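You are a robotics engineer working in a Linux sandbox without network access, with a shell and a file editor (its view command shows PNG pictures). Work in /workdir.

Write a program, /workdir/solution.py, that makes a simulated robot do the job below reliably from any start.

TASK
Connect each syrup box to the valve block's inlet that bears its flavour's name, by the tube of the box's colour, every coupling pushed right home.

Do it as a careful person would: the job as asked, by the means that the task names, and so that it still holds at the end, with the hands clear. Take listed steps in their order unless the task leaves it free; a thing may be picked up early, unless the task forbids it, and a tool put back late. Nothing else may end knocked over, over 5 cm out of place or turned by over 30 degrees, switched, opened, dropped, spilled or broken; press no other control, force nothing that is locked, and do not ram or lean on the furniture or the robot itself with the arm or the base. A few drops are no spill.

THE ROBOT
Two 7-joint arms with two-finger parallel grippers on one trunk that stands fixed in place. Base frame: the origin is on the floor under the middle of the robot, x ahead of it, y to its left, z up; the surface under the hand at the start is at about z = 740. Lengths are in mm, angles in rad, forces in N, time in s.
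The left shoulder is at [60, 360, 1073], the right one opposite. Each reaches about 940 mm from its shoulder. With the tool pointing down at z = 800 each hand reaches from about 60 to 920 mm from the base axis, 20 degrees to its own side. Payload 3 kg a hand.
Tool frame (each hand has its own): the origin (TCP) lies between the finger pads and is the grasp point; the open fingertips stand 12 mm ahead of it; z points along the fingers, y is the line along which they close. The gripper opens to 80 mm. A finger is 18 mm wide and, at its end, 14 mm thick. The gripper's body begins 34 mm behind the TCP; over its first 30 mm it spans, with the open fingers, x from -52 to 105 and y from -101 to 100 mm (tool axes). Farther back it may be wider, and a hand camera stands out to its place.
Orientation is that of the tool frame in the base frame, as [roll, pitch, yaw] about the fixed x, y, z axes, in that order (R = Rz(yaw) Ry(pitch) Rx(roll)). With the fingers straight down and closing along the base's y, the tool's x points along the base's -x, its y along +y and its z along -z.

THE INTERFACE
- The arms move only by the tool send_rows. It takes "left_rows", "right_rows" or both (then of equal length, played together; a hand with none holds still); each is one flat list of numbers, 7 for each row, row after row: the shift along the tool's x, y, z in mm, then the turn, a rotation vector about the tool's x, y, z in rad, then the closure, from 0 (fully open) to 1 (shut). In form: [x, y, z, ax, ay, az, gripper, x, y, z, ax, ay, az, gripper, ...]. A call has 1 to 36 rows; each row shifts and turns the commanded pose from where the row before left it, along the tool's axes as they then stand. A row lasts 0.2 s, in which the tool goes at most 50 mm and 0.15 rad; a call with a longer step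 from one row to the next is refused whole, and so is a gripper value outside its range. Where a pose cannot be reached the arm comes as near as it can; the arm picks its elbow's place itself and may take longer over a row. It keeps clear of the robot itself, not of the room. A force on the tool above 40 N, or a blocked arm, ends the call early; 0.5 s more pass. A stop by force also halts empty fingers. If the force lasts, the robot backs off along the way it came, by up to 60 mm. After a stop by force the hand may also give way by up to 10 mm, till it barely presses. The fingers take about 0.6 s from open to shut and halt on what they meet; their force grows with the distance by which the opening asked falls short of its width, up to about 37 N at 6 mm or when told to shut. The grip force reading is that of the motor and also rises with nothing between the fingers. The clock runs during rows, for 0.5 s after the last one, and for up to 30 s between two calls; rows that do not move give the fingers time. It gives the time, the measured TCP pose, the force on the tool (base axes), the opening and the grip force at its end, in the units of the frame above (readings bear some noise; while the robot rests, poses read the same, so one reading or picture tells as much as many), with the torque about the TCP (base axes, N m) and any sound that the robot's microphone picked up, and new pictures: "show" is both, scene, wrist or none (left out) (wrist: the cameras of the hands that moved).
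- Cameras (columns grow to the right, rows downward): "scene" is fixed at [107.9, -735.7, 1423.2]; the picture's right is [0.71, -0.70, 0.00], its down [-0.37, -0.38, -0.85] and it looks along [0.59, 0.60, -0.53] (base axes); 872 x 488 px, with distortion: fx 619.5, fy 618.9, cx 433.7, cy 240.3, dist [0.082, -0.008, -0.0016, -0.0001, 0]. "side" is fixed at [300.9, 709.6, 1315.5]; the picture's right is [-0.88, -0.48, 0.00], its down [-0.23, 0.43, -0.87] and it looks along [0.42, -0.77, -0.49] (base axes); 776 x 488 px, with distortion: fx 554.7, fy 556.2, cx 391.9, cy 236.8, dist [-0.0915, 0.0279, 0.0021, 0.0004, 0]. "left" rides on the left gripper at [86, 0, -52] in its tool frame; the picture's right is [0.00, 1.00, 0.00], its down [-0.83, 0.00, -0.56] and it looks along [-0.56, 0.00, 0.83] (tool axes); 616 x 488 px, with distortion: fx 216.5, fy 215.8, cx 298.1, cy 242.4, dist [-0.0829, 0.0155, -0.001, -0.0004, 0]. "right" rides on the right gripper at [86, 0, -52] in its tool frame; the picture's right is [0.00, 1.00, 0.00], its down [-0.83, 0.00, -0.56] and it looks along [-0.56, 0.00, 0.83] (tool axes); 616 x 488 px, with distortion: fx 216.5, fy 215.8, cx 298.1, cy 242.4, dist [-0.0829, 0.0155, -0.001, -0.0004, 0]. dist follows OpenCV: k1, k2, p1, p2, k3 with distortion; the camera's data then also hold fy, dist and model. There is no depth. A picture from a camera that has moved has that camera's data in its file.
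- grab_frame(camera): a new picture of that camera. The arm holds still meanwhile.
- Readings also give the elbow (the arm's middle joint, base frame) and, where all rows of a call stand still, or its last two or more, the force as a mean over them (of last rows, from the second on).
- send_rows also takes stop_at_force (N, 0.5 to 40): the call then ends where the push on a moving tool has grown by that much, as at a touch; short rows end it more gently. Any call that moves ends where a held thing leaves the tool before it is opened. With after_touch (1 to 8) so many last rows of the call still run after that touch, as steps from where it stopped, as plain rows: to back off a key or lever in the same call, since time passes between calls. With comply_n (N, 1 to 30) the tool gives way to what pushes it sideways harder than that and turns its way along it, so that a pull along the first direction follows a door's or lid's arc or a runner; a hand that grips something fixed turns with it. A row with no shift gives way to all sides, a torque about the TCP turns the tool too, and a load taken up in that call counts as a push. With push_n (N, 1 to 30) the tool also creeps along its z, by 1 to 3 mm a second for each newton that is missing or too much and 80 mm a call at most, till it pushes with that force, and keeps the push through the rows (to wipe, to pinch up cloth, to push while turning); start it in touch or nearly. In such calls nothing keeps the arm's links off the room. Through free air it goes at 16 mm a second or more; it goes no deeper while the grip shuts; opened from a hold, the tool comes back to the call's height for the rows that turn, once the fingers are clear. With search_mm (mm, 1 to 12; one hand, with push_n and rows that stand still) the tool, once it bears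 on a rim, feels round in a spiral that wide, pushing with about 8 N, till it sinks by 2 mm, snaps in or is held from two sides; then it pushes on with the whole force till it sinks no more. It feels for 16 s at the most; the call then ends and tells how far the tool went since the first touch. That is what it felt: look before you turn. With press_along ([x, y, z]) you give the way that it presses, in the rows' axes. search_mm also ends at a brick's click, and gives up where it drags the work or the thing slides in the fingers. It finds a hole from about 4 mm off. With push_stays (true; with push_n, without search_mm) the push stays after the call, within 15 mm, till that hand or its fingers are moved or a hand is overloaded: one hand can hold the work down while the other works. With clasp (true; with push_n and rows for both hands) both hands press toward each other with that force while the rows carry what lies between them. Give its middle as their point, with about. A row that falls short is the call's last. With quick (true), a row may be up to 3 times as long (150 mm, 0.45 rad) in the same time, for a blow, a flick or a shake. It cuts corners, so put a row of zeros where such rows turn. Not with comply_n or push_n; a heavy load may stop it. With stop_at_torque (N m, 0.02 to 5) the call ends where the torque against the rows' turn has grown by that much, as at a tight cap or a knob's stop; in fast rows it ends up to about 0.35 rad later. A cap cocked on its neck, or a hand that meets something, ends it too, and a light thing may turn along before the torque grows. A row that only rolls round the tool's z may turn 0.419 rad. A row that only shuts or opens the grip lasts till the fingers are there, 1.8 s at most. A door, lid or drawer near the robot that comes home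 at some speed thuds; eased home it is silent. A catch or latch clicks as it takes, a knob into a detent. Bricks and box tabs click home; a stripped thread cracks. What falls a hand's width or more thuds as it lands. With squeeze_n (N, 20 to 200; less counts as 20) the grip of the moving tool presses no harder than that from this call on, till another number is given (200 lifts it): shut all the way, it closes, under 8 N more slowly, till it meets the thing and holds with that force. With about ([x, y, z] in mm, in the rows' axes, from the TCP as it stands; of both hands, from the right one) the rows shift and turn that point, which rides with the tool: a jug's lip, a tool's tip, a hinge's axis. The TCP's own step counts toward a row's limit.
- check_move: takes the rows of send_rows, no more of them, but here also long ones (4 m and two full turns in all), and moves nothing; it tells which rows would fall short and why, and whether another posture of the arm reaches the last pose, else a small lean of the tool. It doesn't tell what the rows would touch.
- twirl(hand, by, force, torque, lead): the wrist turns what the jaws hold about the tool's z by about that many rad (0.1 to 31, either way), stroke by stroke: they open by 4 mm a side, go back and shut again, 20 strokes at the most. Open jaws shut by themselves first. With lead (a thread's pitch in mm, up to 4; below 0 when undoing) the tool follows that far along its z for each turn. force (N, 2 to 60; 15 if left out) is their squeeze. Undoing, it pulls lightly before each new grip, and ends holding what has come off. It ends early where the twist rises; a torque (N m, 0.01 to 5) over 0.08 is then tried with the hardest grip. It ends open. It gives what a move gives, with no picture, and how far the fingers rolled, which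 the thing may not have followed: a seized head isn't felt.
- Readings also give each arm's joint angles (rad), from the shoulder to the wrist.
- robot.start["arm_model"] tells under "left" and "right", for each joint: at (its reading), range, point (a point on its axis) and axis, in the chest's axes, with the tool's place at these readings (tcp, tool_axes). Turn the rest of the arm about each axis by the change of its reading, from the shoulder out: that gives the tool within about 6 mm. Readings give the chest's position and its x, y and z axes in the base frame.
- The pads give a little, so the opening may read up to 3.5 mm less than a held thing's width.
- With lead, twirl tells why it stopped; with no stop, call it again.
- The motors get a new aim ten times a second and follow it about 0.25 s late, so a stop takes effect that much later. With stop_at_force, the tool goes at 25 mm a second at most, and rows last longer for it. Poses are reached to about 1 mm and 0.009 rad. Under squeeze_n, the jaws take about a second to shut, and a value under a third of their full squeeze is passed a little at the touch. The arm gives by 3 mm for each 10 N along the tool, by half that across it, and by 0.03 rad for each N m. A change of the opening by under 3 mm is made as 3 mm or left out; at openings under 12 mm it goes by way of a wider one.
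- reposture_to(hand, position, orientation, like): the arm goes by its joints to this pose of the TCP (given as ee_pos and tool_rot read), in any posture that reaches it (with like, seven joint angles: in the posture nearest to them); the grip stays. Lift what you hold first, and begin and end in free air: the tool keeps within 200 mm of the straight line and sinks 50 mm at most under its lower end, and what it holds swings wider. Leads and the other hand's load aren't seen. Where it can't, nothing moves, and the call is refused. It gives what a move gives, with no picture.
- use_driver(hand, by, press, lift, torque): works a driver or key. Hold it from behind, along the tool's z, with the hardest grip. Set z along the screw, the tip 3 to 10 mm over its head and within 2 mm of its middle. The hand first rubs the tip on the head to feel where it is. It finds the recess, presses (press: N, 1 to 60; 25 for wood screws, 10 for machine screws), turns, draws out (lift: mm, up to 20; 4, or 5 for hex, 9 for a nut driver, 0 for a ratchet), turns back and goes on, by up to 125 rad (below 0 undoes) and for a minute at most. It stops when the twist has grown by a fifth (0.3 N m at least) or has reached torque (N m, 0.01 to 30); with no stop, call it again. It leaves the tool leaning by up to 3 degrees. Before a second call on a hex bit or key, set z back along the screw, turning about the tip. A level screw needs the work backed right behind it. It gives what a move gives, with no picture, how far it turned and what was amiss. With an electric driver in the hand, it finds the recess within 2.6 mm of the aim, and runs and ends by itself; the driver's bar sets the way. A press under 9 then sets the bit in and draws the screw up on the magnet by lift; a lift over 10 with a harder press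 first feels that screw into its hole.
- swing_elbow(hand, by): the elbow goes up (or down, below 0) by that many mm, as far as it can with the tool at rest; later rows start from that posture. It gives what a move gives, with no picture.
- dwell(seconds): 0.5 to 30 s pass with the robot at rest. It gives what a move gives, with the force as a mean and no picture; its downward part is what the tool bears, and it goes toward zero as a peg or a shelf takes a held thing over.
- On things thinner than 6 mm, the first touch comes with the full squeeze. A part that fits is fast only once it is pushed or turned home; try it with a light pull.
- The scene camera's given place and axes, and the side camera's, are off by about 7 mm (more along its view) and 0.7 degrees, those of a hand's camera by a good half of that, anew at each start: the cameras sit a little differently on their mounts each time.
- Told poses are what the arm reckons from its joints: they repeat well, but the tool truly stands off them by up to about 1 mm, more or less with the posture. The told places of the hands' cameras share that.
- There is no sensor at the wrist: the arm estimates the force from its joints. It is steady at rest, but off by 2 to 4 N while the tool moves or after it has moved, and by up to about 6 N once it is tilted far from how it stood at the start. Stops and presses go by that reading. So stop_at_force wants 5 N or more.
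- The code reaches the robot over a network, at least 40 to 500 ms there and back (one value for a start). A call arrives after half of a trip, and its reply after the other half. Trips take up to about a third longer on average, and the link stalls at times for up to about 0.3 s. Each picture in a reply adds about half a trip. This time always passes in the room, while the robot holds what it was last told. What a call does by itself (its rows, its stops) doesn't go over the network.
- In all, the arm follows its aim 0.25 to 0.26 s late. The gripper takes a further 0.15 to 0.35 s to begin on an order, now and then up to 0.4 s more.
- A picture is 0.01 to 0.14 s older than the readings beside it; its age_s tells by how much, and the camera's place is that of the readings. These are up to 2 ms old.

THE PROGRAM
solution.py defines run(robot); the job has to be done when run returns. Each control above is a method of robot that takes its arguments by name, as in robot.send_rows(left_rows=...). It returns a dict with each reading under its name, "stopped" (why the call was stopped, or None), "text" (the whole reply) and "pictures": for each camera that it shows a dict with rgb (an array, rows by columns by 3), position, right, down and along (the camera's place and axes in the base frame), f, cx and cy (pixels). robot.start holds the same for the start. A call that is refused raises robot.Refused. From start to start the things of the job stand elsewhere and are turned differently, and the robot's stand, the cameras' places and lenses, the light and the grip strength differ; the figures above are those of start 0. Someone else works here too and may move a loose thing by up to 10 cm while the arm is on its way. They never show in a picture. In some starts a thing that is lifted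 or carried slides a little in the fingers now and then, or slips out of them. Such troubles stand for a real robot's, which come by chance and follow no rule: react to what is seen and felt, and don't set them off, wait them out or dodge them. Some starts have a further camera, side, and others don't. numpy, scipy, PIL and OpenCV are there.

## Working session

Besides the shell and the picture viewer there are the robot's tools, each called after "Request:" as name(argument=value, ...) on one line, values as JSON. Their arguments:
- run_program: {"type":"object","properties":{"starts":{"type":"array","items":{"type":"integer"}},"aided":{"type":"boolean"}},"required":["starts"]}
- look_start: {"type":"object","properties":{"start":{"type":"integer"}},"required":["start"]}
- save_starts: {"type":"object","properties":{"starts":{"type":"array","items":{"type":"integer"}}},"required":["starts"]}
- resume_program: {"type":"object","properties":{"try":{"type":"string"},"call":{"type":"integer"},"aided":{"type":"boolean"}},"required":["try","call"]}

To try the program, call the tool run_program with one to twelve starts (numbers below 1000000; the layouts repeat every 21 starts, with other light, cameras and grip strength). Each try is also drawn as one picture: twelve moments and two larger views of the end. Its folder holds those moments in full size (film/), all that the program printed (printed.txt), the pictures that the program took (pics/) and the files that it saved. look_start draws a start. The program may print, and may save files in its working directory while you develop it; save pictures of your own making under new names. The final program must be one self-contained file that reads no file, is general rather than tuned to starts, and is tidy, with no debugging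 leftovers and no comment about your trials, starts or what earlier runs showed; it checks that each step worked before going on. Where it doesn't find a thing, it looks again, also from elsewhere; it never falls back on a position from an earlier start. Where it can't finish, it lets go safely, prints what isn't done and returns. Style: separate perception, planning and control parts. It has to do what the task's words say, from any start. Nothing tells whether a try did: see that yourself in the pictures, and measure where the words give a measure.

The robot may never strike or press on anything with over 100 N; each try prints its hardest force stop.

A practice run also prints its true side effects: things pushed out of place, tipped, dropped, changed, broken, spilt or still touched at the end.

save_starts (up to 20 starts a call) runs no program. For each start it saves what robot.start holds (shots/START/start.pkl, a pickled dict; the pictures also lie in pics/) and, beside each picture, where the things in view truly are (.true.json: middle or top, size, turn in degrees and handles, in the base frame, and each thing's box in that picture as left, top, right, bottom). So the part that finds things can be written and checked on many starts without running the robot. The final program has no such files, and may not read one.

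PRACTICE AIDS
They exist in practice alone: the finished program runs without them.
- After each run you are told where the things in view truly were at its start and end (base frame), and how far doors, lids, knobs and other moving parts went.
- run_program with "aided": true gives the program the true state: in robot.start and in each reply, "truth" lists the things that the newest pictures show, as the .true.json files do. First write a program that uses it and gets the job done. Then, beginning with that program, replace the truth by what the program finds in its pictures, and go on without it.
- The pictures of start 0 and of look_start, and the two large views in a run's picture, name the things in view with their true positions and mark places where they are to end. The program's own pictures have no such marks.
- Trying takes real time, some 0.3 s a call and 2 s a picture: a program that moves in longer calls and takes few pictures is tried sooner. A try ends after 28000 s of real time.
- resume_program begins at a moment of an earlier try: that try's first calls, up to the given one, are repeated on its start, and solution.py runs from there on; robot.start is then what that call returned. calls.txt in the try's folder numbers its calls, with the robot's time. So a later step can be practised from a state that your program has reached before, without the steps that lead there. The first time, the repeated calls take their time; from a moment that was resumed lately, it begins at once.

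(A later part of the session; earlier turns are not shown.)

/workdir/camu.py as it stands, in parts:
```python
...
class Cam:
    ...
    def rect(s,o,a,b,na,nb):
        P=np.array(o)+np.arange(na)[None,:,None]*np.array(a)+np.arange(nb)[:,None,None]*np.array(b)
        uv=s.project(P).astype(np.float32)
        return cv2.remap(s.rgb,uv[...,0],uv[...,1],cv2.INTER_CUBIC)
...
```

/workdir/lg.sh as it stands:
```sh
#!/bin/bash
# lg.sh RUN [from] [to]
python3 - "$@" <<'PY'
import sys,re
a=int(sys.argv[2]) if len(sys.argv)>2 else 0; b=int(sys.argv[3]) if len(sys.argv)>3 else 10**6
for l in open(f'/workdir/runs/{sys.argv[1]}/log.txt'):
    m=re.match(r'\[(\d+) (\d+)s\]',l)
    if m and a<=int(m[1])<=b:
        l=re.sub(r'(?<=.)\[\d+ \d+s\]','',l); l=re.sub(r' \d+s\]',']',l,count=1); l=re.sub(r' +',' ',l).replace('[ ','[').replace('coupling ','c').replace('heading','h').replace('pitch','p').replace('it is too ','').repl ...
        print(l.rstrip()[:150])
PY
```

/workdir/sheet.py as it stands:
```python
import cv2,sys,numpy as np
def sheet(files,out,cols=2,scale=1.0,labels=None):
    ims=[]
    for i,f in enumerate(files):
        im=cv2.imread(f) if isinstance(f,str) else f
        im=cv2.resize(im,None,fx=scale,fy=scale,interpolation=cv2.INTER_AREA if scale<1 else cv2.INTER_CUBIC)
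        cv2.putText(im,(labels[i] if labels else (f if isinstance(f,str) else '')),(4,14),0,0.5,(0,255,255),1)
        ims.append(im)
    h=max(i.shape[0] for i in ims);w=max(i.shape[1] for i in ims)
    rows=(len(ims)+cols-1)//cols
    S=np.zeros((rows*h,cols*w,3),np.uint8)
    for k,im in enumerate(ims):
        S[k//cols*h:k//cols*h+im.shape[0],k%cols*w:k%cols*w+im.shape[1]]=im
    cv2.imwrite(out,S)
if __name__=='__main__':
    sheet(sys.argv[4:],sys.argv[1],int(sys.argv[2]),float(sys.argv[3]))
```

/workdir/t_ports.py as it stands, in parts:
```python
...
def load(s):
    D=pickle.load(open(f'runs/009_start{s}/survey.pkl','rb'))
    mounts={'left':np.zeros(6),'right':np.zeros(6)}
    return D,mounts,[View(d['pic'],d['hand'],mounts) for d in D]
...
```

View /workdir/view/a.jpg

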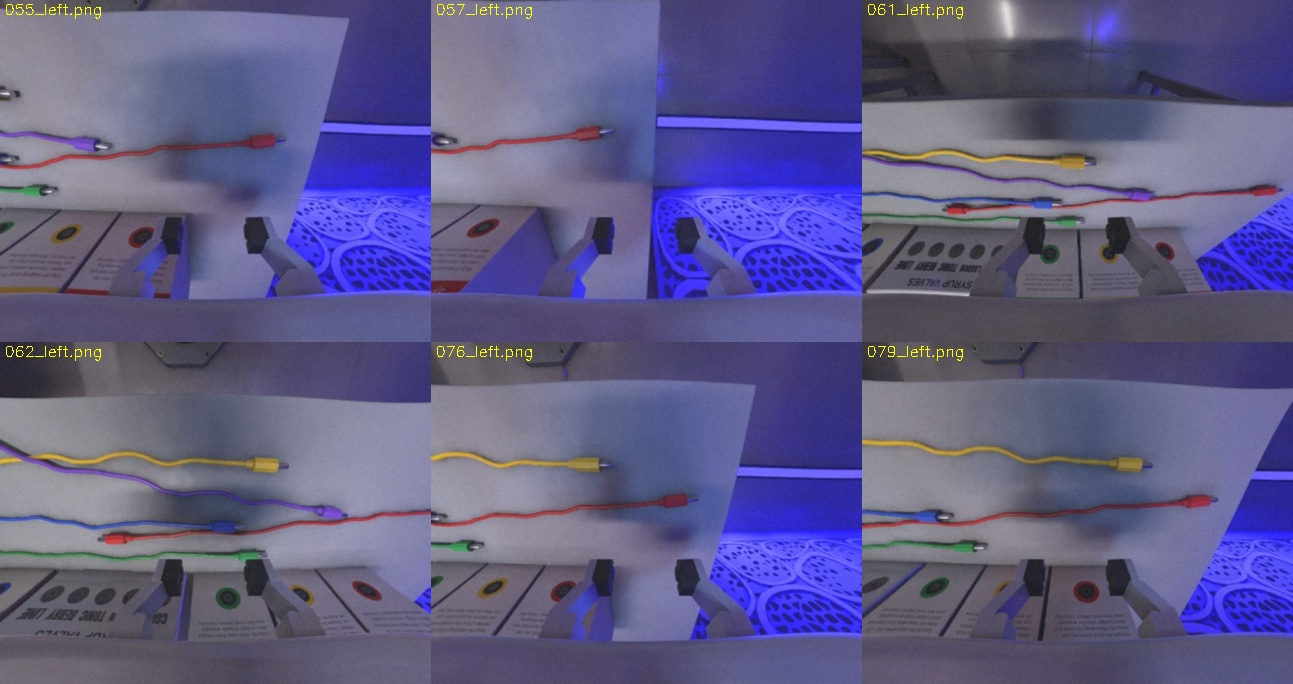

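```bash
cd /workdir; cat > pic.py <<'E'
# pic.py RUN call_from call_to [n] [scale]: pictures taken between those calls
import glob,os,sys,json,re
from sheet import sheet
D='runs/'+sys.argv[1]; a,b=int(sys.argv[2]),int(sys.argv[3]); n=int(sys.argv[4]) if len(sys.argv)>4 else 6; sc=float(sys.argv[5]) if len(sys.argv)>5 else 0.7
num=lambda f:int(os.path.basename(f).split('_')[0])
fs=sorted(glob.glob(D+'/pics/*.png'),key=num)
idx={}
if os.path.exists(D+'/shots.txt'):
    cs=[int(l) for l in open(D+'/shots.txt')]
    own=[f for f in fs if num(f)>0][-len(cs):]
    idx={f:c for f,c in zip(own,cs)}
else: idx={f:num(f) for f in fs}
sel=[f for f in fs if a<=idx.get(f,-1)<=b]
print([idx[f] for f in sel])
if len(sel)>n: sel=[sel[round(i*(len(sel)-1)/(n-1))] for i in range(n)]
sheet(sel,'view/a.jpg',3,sc,[f'{idx[f]} '+os.path.basename(f) for f in sel])
E
./lg.sh 027_start31 0 335 | grep -v -E "grip|found|port off|saved" | cut -c1-110; python3 pic.py 027_start31 160 260 9 0.7
```

```text
[24] [794.9 -51.4 792.6] [540.9 582.2 -607 ] [2, 2, 2, 2, 2]
[24] == tube 2
[29] c0 at [721.7 326.3 748.6], h 88 p 0: near the row
[30] -> [679 503] False by [-90 0]
[43] c0 at [677.8 502.2 748.6], h 93 p 0: None
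[46] c1 at [571.8 247.8 748.6], h 96 p 0: None
[47] -> [619 438] False by [-90 0]
[62] c1 at [618.7 437.7 748.6], h 86 p 0: None
[66] c4 at [664.1 -230.2 748.6], h -96 p 0: None
[67] -> [667 -481] False by [90 0]
[79] c4 at [667 -480.8 748.6], h -91 p 0: None
[85] c3 at [720.7 -528.8 748.6], h -74 p 0: None
[89] c0 at [678 502.8 748.6], h 93 p 0: None
[92] c1 at [618.7 438.1 748.6], h 86 p 0: None
[95] c2 at [767 176.1 748.6], h 85 p 0: near the row
[96] -> [649 236] False by [-90 26]
[108] c2 at [643.1 234.1 748.6], h 107 p 0: None
[138] c2 at [732.4 -222.7 751.4], h -50 p -4: near the row
[139] -> [619 -283] False by [90 26]
[154] c2 at [620.7 -284.9 748.6], h -79 p 0: None
[194] == tube 3
[197] c4 at [668 -481.1 748.6], h -91 p 0: None
[200] c3 at [720.5 -528.8 748.6], h -73 p 0: None
[210] THUD
[234] c3 at [609.3 -432.5 748.6], h -79 p 0: None
[259] == tube 1
[263] c0 at [678.7 502.7 748.6], h 93 p 0: None
[266] c1 at [618.9 437.7 748.6], h 86 p 0: None
[300] c1 at [619.8 360.3 748.6], h 74 p 0: None
[329] == tube 4
[334] MISHAP the cis not where it was expected
[169, 170, 171, 174, 187, 188, 189, 192, 197, 214, 233, 235, 236, 237, 238, 239, 241, 255]
```

View /workdir/view/a.jpg

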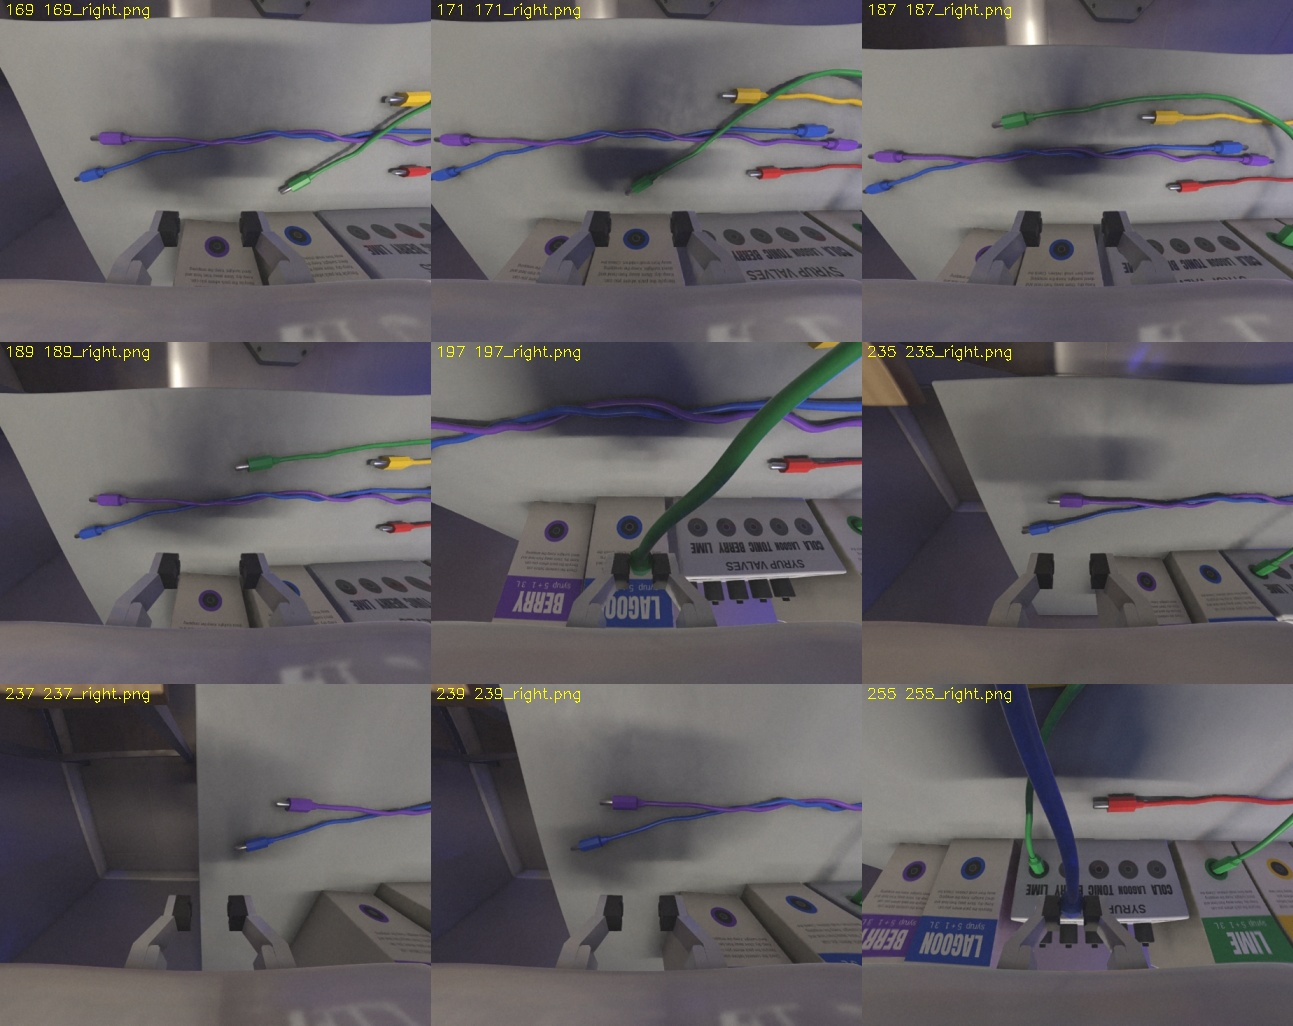

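```bash
cd /workdir; cat tops.py; ls shots; ls shots/0 shots/0/pics; python3 - <<'E'
import json,glob
for s in range(21):
    T={}
    for f in glob.glob(f'/workdir/shots/{s}/pics/*.true.json'):
        j=json.load(open(f)); j=j if isinstance(j,list) else j.get('things',j)
        for t in j: T[(t['name'],tuple(t.get('centre',t.get('middle',[]))))]=t
    b=[k[1][1] for k in T if 'valve' in k[0]]
    if not b: continue
    out=f'{s:2d} b={b[0]:5.0f} '
    for c in ('green','red','blue','purple','yellow'):
        e=sorted([k[1] for k in T if k[0].startswith(c) and 'coupling' in k[0]],key=lambda p:-p[1])
        out+=c[0]+':'+'/'.join(f'{p[0]:.0f},{p[1]-b[0]:.0f}' for p in e)+'  '
    print(out)
E
```

```text
import sys,glob,os
from camu import *
from sheet import sheet
# tops.py RUN first last [every]
D=sys.argv[1]; a,b=int(sys.argv[2]),int(sys.argv[3]); ev=int(sys.argv[4]) if len(sys.argv)>4 else 3
fs=sorted(f[:-4] for f in glob.glob(D+'/pics/*.png') if ('left' in f or 'right' in f) and a<=int(os.path.basename(f).split('_')[0])<=b)
fs=[f for f in fs if json.load(open(f+'.json'))['position'][2]>895][::ev]
ims=[];lab=[]
for f in fs:
    c=Cam.load(f)
    ims.append(c.rect([820,c.p[1]+230,745],[0,-1,0],[-1,0,0],460,310)[:,:,::-1].copy()); lab.append(os.path.basename(f)+' y%.0f'%c.p[1])
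sheet(ims,'view/a.jpg',3,1,lab)
0
1
10
11
12
13
14
15
16
17
18
19
2
3
4
5
6
7
8
9
shots/0:
pics
start.pkl

shots/0/pics:
000_left.json
000_left.png
000_left.true.json
000_right.json
000_right.png
000_right.true.json
000_scene.json
000_scene.png
000_scene.true.json
000_side.json
000_side.png
000_side.true.json
```

```bash
cd /workdir; python3 - <<'E'
import json,glob
from camu import *
from sheet import sheet
ims=[];lab=[]
for s in range(20):
    T={}
    for f in glob.glob(f'/workdir/shots/{s}/pics/*.true.json'):
        for t in json.load(open(f)): T[(t['name'],tuple(t['centre']))]=t
    b=[k[1][1] for k in T if 'valve' in k[0]] or [k[1][1]-180 for k in T if 'lime' in k[0]] or [k[1][1]+180 for k in T if 'lagoon' in k[0]]
    out=f'{s:2d} b={b[0]:5.0f} '
    for c in ('green','red','blue','purple','yellow'):
        e=sorted([k[1] for k in T if k[0].startswith(c) and 'coupling' in k[0]],key=lambda p:-p[1])
        out+=c[0]+':'+'/'.join(f'{p[0]:.0f},{p[1]-b[0]:.0f}' for p in e)+' '
    print(out)
    c=Cam.load(f'/workdir/shots/{s}/pics/000_scene')
    ims.append(cv2.resize(c.rect([810,b[0]+450,745],[0,-1,0],[-1,0,0],900,290)[:,:,::-1].copy(),(520,290))); lab.append(str(s))
sheet(ims,'view/a.jpg',4,0.75,lab)
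E
```

```text
Traceback (most recent call last):
  File "<stdin>", line 8, in <module>
TypeError: string indices must be integers, not 'str'
```

View /workdir/view/a.jpg

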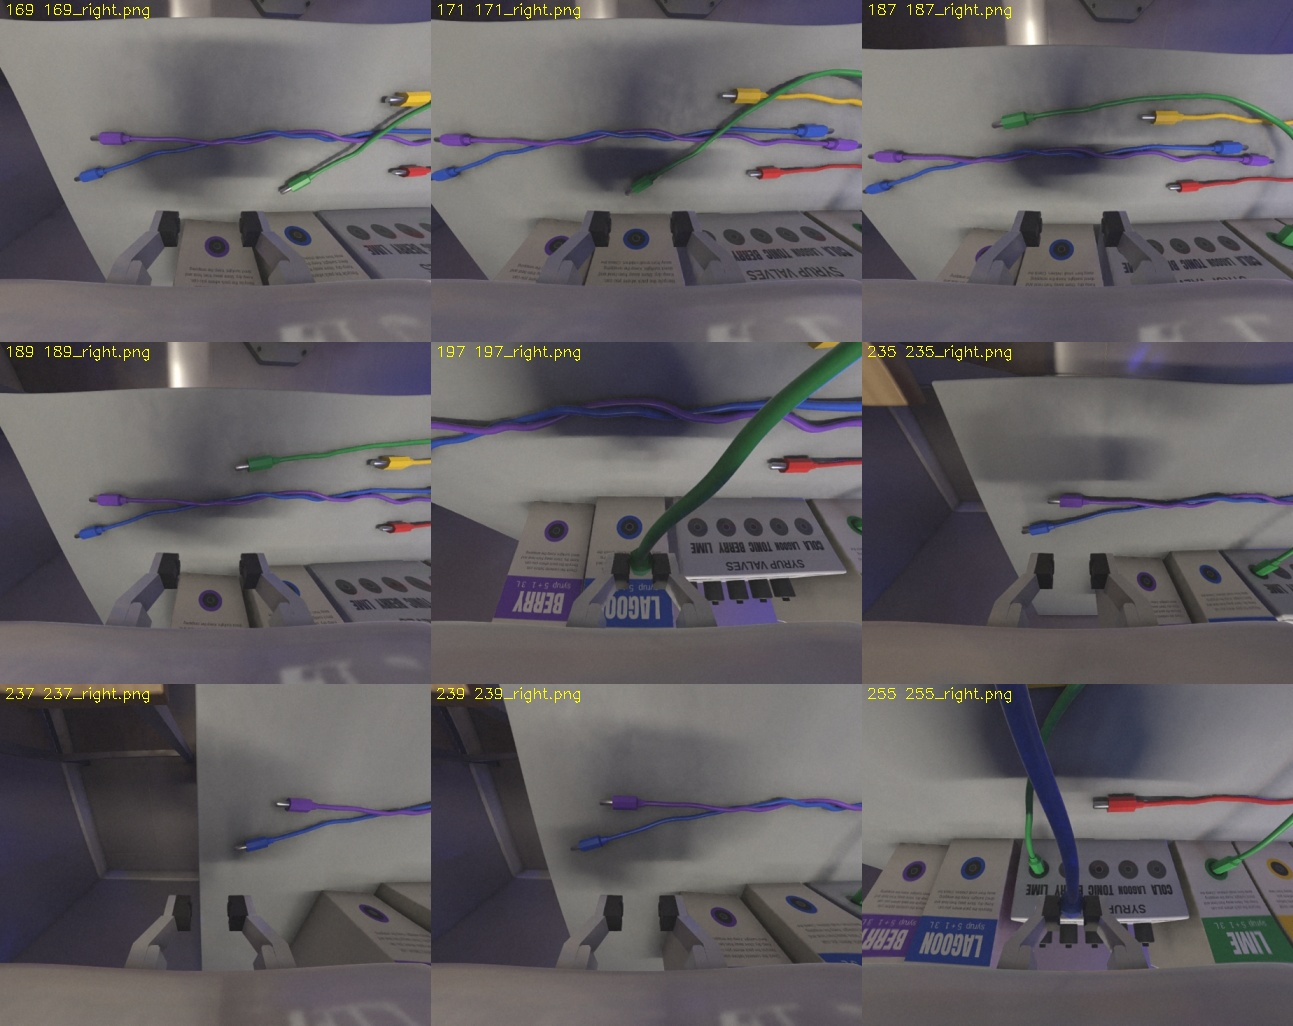

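```bash
cd /workdir; ls; wc -l src/*; cat build.sh; cat devtail.py
```

```text
__pycache__
base.py
build.sh
camu.py
dbg.py
dev.py
devsol.py
devtail.py
ed.py
exp_plug.py
final.py
last.py
lg.sh
lib.py
mosaic.py
offl.py
pic.py
pics
runs
sheet.py
shots
solution.py
src
src_v1
start0
t_col.py
t_edge.py
t_ports.py
t_spot.py
t_tubes.py
t_v.py
tops.py
view
   62 src/a_head.py
   69 src/b_view.py
  191 src/c_ports.py
   75 src/d_labels.py
  164 src/e_tubes.py
  247 src/f_scene.py
  205 src/g_grasps.py
  126 src/h_arm.py
   94 src/i_eyes.py
  239 src/j_hands.py
  125 src/k_job.py
 1597 total
#!/bin/bash
# lib.py: with debug lines; final.py: without; devsol.py: self-contained with logging
cd /workdir; cat src/[a-y]_*.py > lib.py
grep -v '#D$' lib.py > final.py
(cat lib.py; cat devtail.py) > devsol.py
python3 -m pyflakes final.py 2>/dev/null; python3 -c "import ast;ast.parse(open('final.py').read())"


import sys,types,pickle,builtins
np.set_printoptions(precision=1,suppress=True,linewidth=200)
class Spy:
    def __init__(s,robot,n=0): s._r=robot; s.n=n; s.start=robot.start; s.t=robot.start['time']; s.Refused=robot.Refused
    def __getattr__(s,k):
        f=getattr(s._r,k)
        def g(*a,**kw):
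            s.n+=1; r=f(*a,**kw)
            if 'time' in r and k!='check_move': s.t=r['time']
            if r.get('stopped') and not kw.get('stop_at_force') and not kw.get('search_mm'): print('   STOP',r['stopped'][:110])
            if 'thud' in r.get('text',''): print('   THUD')
            return r
        return g
def begin(robot,state=None):
    m=types.ModuleType('lib'); sys.modules['lib']=m
    for c in (Port,Coupling,Tube,Scene,Grip): c.__module__='lib'; setattr(m,c.__name__,c)
    st=pickle.load(open(state,'rb')) if state else dict(n=0)
    spy=Spy(robot,st['n']); job=Job(spy)
    if state:
        job.mounts.update(st['mounts']); job.scene=st['scene']
        for k,a in job.arms.items(): a.closure=st['arms'][k]['closure']
    log=open('log.txt','a')
    def pr(*a,**k):
        builtins.print(f'[{spy.n} {spy.t:.0f}s]',*a,flush=True,file=log,**k)
        if a and str(a[0]).startswith(('MISHAP','Not done','Giving','While','The ')): builtins.print(f'[{spy.n}]',str(a[0])[:90])
    begin.__globals__['print']=pr
    job.spy=lambda: None
    def save():
        pickle.dump(dict(n=spy.n,mounts=job.mounts,scene=job.scene,arms={k:dict(closure=a.closure) for k,a in job.arms.items()}),open(f'state{spy.n}.pkl','wb')); pr('saved')
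    job.save=save
    return spy,job
def run(robot):
    spy,job=begin(robot,STATE)
    try:
        if not STATE:
            job.survey(); job.save()
            print(job.scene.middle,np.array(job.scene.edges),[len(t.ends) for t in job.scene.tubes])
        job.work()
    finally:
        job.finish()
STATE=None
```

```bash
cd /workdir; cat src/a_head.py src/b_view.py src/c_ports.py
```

```text
"""Connects each syrup box to the valve inlet of its flavour by the tube of its colour.

Parts: geometry and the model of the things, perception, planning, control, and the job itself.
Lengths are in mm, angles in rad, forces in N, all in the base frame unless said otherwise.
"""
from dataclasses import dataclass, field
from itertools import product

import cv2
import numpy as np
from scipy import ndimage
from scipy.optimize import least_squares, linear_sum_assignment
from scipy.spatial.transform import Rotation

# ---------------------------------------------------------------------------------------------
# Geometry, and the model of the things
# ---------------------------------------------------------------------------------------------

rad = np.radians
UP = np.array([0.0, 0.0, 1.0])
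SIDE = {"left": 1, "right": -1}
CAMERA_PLACE = np.array([86.0, 0.0, -52.0])   # in the tool frame

ROUGH_TABLE_Z = 740.0
PORT_HEIGHT = 52.0                      # a port's axis over the table
RING_RADIUS, INLET_RADIUS = 18.0, 14.5  # a box port's coloured ring, an inlet's dark disc
INLET_PITCH = 42.0
BOX_WIDTH, BOX_DEPTH, BOX_HEIGHT = 105.0, 170.0, 200.0
BLOCK_MARGIN, BLOCK_DEPTH, BLOCK_HEIGHT = 28.0, 130.0, 156.0
NOSE, BODY, RELIEF = 16.0, 30.0, 8.0    # a coupling's parts, from its tip back
BODY_RADIUS, RELIEF_RADIUS, TUBE_RADIUS = 8.4, 4.8, 3.3
TUBE_LENGTH = 495.0


def unit(v):
    return np.asarray(v, float) / np.linalg.norm(v)


def level(heading):
    """The level unit vector of a heading."""
    return np.array([np.cos(heading), np.sin(heading), 0.0])


def across(heading):
    """The level unit vector to the left of a heading."""
    return np.array([-np.sin(heading), np.cos(heading), 0.0])


def heading_of(v):
    return float(np.arctan2(v[1], v[0]))


def wrap(angle):
    return (angle + np.pi) % (2 * np.pi) - np.pi


def tool_axes(heading, tilt):
    """Fingers down, leaning by tilt toward heading, closing across it, the camera behind."""
    z = np.sin(tilt) * level(heading) - np.cos(tilt) * UP
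    y = across(heading)
    return np.column_stack([np.cross(y, z), y, z])


# ---------------------------------------------------------------------------------------------
# Perception: cameras
# ---------------------------------------------------------------------------------------------

class View:
    """A hand camera's picture. Its told pose is corrected by the mount error of that camera."""

    def __init__(self, picture, hand, mounts, opening=0.0):
        self.hand, self.mounts, self.opening = hand, mounts, opening
        self.rgb = np.asarray(picture["rgb"], np.float32)
        u, _, vt = np.linalg.svd(np.column_stack([picture[k] for k in ("right", "down", "along")]))
        self.told = np.asarray(picture["position"], float), u @ vt
        self.focal = np.array([picture["f"], picture.get("fy", picture["f"])], float)
        self.centre = np.array([picture["cx"], picture["cy"]], float)
        self.dist = np.asarray(picture.get("dist", np.zeros(5)), float)

    def pose(self, mount=None):
        mount = self.mounts[self.hand] if mount is None else mount
        position, axes = self.told
        return position + axes @ mount[:3], axes @ cv2.Rodrigues(mount[3:])[0]

    def _normalised(self, points, mount=None):
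        position, axes = self.pose(mount)
        local = (np.asarray(points, float) - position) @ axes
        depth = np.maximum(local[..., 2], 1e-3)
        return np.clip(local[..., 0] / depth, -3, 3), np.clip(local[..., 1] / depth, -3, 3)

    def project(self, points, mount=None):
        x, y = self._normalised(points, mount)
        k1, k2, p1, p2, k3 = self.dist
        r = x * x + y * y
        gain = 1 + r * (k1 + r * (k2 + r * k3))
        bent = np.stack([x * gain + 2 * p1 * x * y + p2 * (r + 2 * x * x),
                         y * gain + p1 * (r + 2 * y * y) + 2 * p2 * x * y], -1)
        return bent * self.focal + self.centre

    def sees(self, points):
        """Which points lie in the picture and are not hidden by the hand's own body or fingers."""
        x, y = self._normalised(points)
        u, v = np.moveaxis(self.project(points), -1, 0)
        height, width = self.rgb.shape[:2]
        inside = (u > 1) & (u < width - 2) & (v > 1) & (v < height - 2) & (x * x + y * y < 4.5)
        aside = np.abs(x) - self.opening / 200 * (1 + 0.8 * np.maximum(y - 0.3, 0))
        finger = (y > 0.24) & (aside > -0.07) & (aside < 0.17 + 0.62 * np.maximum(y - 0.36, 0))
        return inside & (y < 0.72) & ~finger

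    def sample(self, points, image=None):
        """The picture's values (or those of an image of its size) at points in space."""
        image = self.rgb if image is None else image
        uv = self.project(points).astype(np.float32)
        flat = uv.reshape(-1, 2)
        padded = np.resize(flat, (-(-len(flat) // 1024), 1024, 2))
        values = cv2.remap(image, padded, None, cv2.INTER_LINEAR, borderMode=cv2.BORDER_REPLICATE)
        return values.reshape((-1,) + image.shape[2:])[:len(flat)].reshape(uv.shape[:-1] + image.shape[2:])

    def distance(self, point):
        return float(np.linalg.norm(self.pose()[0] - point))


def grey(rgb):
    return np.log(rgb.mean(-1) + 8.0)


def face_grid(origin, heading, rightward, upward):
    """Points on an upright face that is looked at along heading, as rows from the top down."""
    return (origin - np.asarray(rightward)[None, :, None] * across(heading)
            + np.asarray(upward)[::-1, None, None] * UP)


# ---------------------------------------------------------------------------------------------
# Perception: the ports of the boxes and of the valve block
# ---------------------------------------------------------------------------------------------

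@dataclass(eq=False)
class Port:
    centre: np.ndarray          # the middle of the hole, on the face
    on_box: bool
    heading: float = 0.0        # the way in which a coupling goes in
    plugged: bool = False

    @property
    def way_in(self):
        return level(self.heading)


def circle(radii, count, heading=0.0):
    """Offsets on an upright face, as an array of angles by radii by 3."""
    angles = np.arange(count) * 2 * np.pi / count
    spokes = np.cos(angles)[:, None] * across(heading) + np.sin(angles)[:, None] * UP
    return spokes[:, None, :] * np.asarray(radii, float)[None, :, None]


def spot_discs(view, port_z, x_range, y_range):
    """Rough places of dark discs of a port's size, at a port's height, in one view."""
    xs, ys = np.arange(*x_range, 2.0), np.arange(*y_range, 2.0)
    grid = np.stack([*np.meshgrid(xs, ys, indexing="ij"), np.full((len(xs), len(ys)), port_z)], -1)
    points = grid[:, :, None, None, :] + circle([8.0, 10.5, 20.5], 12)
    shades = view.sample(points, grey(view.rgb))
    contrast = np.sort(shades[..., 2] - shades[..., :2].max(-1), axis=-1)
    score = np.where(view.sees(points[..., 2, :]).all(-1), contrast[..., 1], 0.0)
    score = ndimage.gaussian_filter(score, 1.0)
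    peaks = (score == ndimage.maximum_filter(score, (21, 13))) & (score > 0.06)
    return list(grid[peaks])


def fit_disc(view, guess, heading, on_box):
    """The pixel of a port's middle, from the outline of its ring or disc; None if not there."""
    radius = RING_RADIUS if on_box else INLET_RADIUS
    count, centre = 48, np.array(guess, float)
    angles = np.arange(count) * 2 * np.pi / count
    model = np.column_stack([np.cos(angles), np.sin(angles), np.ones(count),
                             np.cos(2 * angles), np.sin(2 * angles)])
    for reach in (5.0, 4.0, 3.0, 3.0):
        radii = radius + np.arange(-reach, reach + 0.1, 0.25)
        points = centre + circle(radii, count, heading)
        shades = np.log(view.sample(points) + 8.0)
        slope = ndimage.gaussian_filter1d(shades, 2.5, axis=1, order=1, mode="nearest")
        slope = slope[np.arange(count), :, shades.min(1).argmin(-1)] if on_box else slope.mean(-1)
        best = slope.argmax(1)
        near = np.abs(np.arange(len(radii)) - best[:, None]) <= 4
        weight = np.maximum(slope - 0.5 * slope.max(1, keepdims=True), 0) * near + 1e-12
        edge = (weight * radii).sum(1) / weight.sum(1)
        usable = view.sees(points[:, -1]) & (slope.max(1) > 0.004)
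        if usable.mean() < 0.8:
            return None
        trust = usable.astype(float)
        for _ in range(5):
            fit = np.linalg.lstsq(model * trust[:, None], edge * trust, rcond=None)[0]
            miss = edge - model @ fit
            trust = usable / np.sqrt(1 + (miss / 0.4) ** 2)
        centre = centre + fit[0] * across(heading) + fit[1] * UP
    round_enough = (usable & (np.abs(miss) < 0.6)).mean() > 0.72 and np.hypot(*fit[3:]) < 2.5
    if not round_enough or abs(fit[2] - radius) > 0.14 * radius or np.hypot(*fit[:2]) > 0.5:
        return None
    return view.project(centre), centre


def is_ringed(view, centre):
    """Whether a disc is more coloured toward its rim, as a box's port is."""
    inner, rim = np.log(np.median(view.sample(centre + circle([8.5, 15.3], 24)), axis=0) + 8.0)
    return np.ptp(rim - inner) > 0.35


def find_ports(views, port_z):
    """Rough ports from all views, from left to right."""
    groups = []
    for view in views:
        eye = view.pose()[0]
        for spot in spot_discs(view, port_z, (eye[0] + 100, eye[0] + 350), (eye[1] - 250, eye[1] + 250)):
            on_box = bool(is_ringed(view, spot))
            found = fit_disc(view, spot, 0.0, on_box)
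            if found is None:
                continue
            place = eye + (found[1] - eye) * (port_z - eye[2]) / (found[1][2] - eye[2])
            for kind, places in groups:
                if kind == on_box and (np.abs(places[0] - place)[:2] < (35, 40 if on_box else 20)).all():
                    places.append(place)
                    break
            else:
                groups.append((on_box, [place]))
    ports = [Port(np.median(places, axis=0), kind) for kind, places in groups]
    return sorted(ports, key=lambda port: -port.centre[1])


def sightings(views, port):
    """The (view, pixel) pairs in which a port is found near where it is expected."""
    pairs = []
    for view in views:
        if unit(port.centre - view.pose()[0]) @ port.way_in > 0.45 and view.distance(port.centre) < 400:
            found = fit_disc(view, port.centre, port.heading, port.on_box)
            if found is not None:
                pairs.append((view, found[0]))
    return pairs


def settle_ports(views, ports):
    """The ports that three views or more show, each of them once, from left to right."""
    kept = []
    for count, port in sorted(((len(sightings(views, port)), port) for port in ports), key=lambda pair: -pair[0]):
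        if count > 2 and all(np.linalg.norm(port.centre - other.centre) > 30 for other in kept):
            kept.append(port)
    return sorted(kept, key=lambda port: -port.centre[1])


def calibrate(views, ports, mounts):
    """Adjusts the cameras' mount errors and the ports' places together. Gives the pixel error.

    The unknowns are six for each mount, three for each port, and three for each view's own shift.
    """
    hands = sorted(mounts)
    seen = [(view, pixel, np.r_[6 * hands.index(view.hand) + np.arange(6), 12 + 3 * i + np.arange(3),
                                12 + 3 * (len(ports) + views.index(view)) + np.arange(3)])
            for i, port in enumerate(ports) for view, pixel in sightings(views, port)]
    expected = np.r_[np.zeros(12), np.ravel([port.centre for port in ports]), np.zeros(3 * len(views))]
    spread = np.r_[[4, 4, 4, 0.008, 0.008, 0.008] * 2, [30] * 3 * len(ports), [0.35] * 3 * len(views)]
    heights = np.eye(len(expected))[14:12 + 3 * len(ports):3]
    evenness = (heights - heights.mean(0)) / 0.3
    x = np.r_[np.ravel([mounts[hand] for hand in hands]), expected[12:]]
    for tolerance in (20.0, 4.0, 1.5, 0.8, 0.5, 0.4, 0.4):
        rows, misses, errors = [np.diag(1 / spread), evenness], [(x - expected) / spread, evenness @ x], []
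        for view, pixel, index in seen:
            nudges = 1e-3 * spread[index]
            trials = np.array([view.project(t[6:9] - t[9:], t[:6]) for t in [x[index], *(x[index] + np.diag(nudges))]])
            errors.append(np.linalg.norm(trials[0] - pixel))
            weight = 5.0 / np.sqrt(1 + (errors[-1] / tolerance) ** 4)
            rows.append(np.zeros((2, len(x))))
            rows[-1][:, index] = weight * (trials[1:] - trials[0]).T / nudges
            misses.append(weight * (trials[0] - pixel))
        x = x - spread * np.linalg.lstsq(np.vstack(rows) * spread, np.concatenate(misses), rcond=None)[0]
    for i, hand in enumerate(hands):
        mounts[hand] = x[6 * i:6 * i + 6]
    for i, port in enumerate(ports):
        port.centre = x[12 + 3 * i:15 + 3 * i]
    return float(np.median(errors)) if errors else np.inf


def triangulate(pairs, guess):
    """The point that fits (view, pixel) pairs, and its largest miss in pixels."""
    fit = least_squares(lambda point: np.concatenate([view.project(point) - pixel for view, pixel in pairs]), guess)
    return fit.x, float(np.abs(fit.fun).max())


def at_height(view, pixel, guess):
    """The point at the height of guess that a pixel shows."""
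    fit = least_squares(lambda xy: view.project([*xy, guess[2]]) - pixel, guess[:2])
    return np.array([*fit.x, guess[2]])


def facing_views(views, port, least):
    return [view for view in views if view.distance(port.centre) < 380
            and unit(port.centre - view.pose()[0]) @ port.way_in > least]


def face_heading(views, port):
    """The heading of a box's front: the one at which its print looks alike from all views."""
    views = facing_views(views, port, 0.4)
    shades = [grey(view.rgb) for view in views]

    def likeness(heading, step):
        grid = face_grid(port.centre, heading, np.arange(-48.0, 49, step), np.arange(20.0, 144, step))
        prints = np.array([view.sample(grid, shade) for view, shade in zip(views, shades)])
        prints = ndimage.gaussian_filter(prints, (0, 1, 1)) - ndimage.gaussian_filter(prints, (0, 4, 4))
        masks = np.array([ndimage.minimum_filter(view.sees(grid), 7).ravel() for view in views], float)
        prints = prints.reshape(masks.shape) * masks
        power = prints ** 2 @ masks.T
        return np.triu(masks @ masks.T * (prints @ prints.T) / np.sqrt(power * power.T + 1e-9), 1).sum()

    best = port.heading
    for span, turn, step in ((44, 4.0, 2.0), (3, 0.5, 1.0)):
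        best = max(best + rad(np.arange(-span, span + 0.1, turn)), key=lambda heading: likeness(heading, step))
    return float(best)


def line_up(inlets):
    """Gives the inlets the heading of the face in which they stand side by side."""
    places = np.array([inlet.centre for inlet in inlets])
    slope = np.polyfit(places[:, 1], places[:, 0], 1)[0]
    for inlet in inlets:
        inlet.heading = -float(np.arctan(slope))
```

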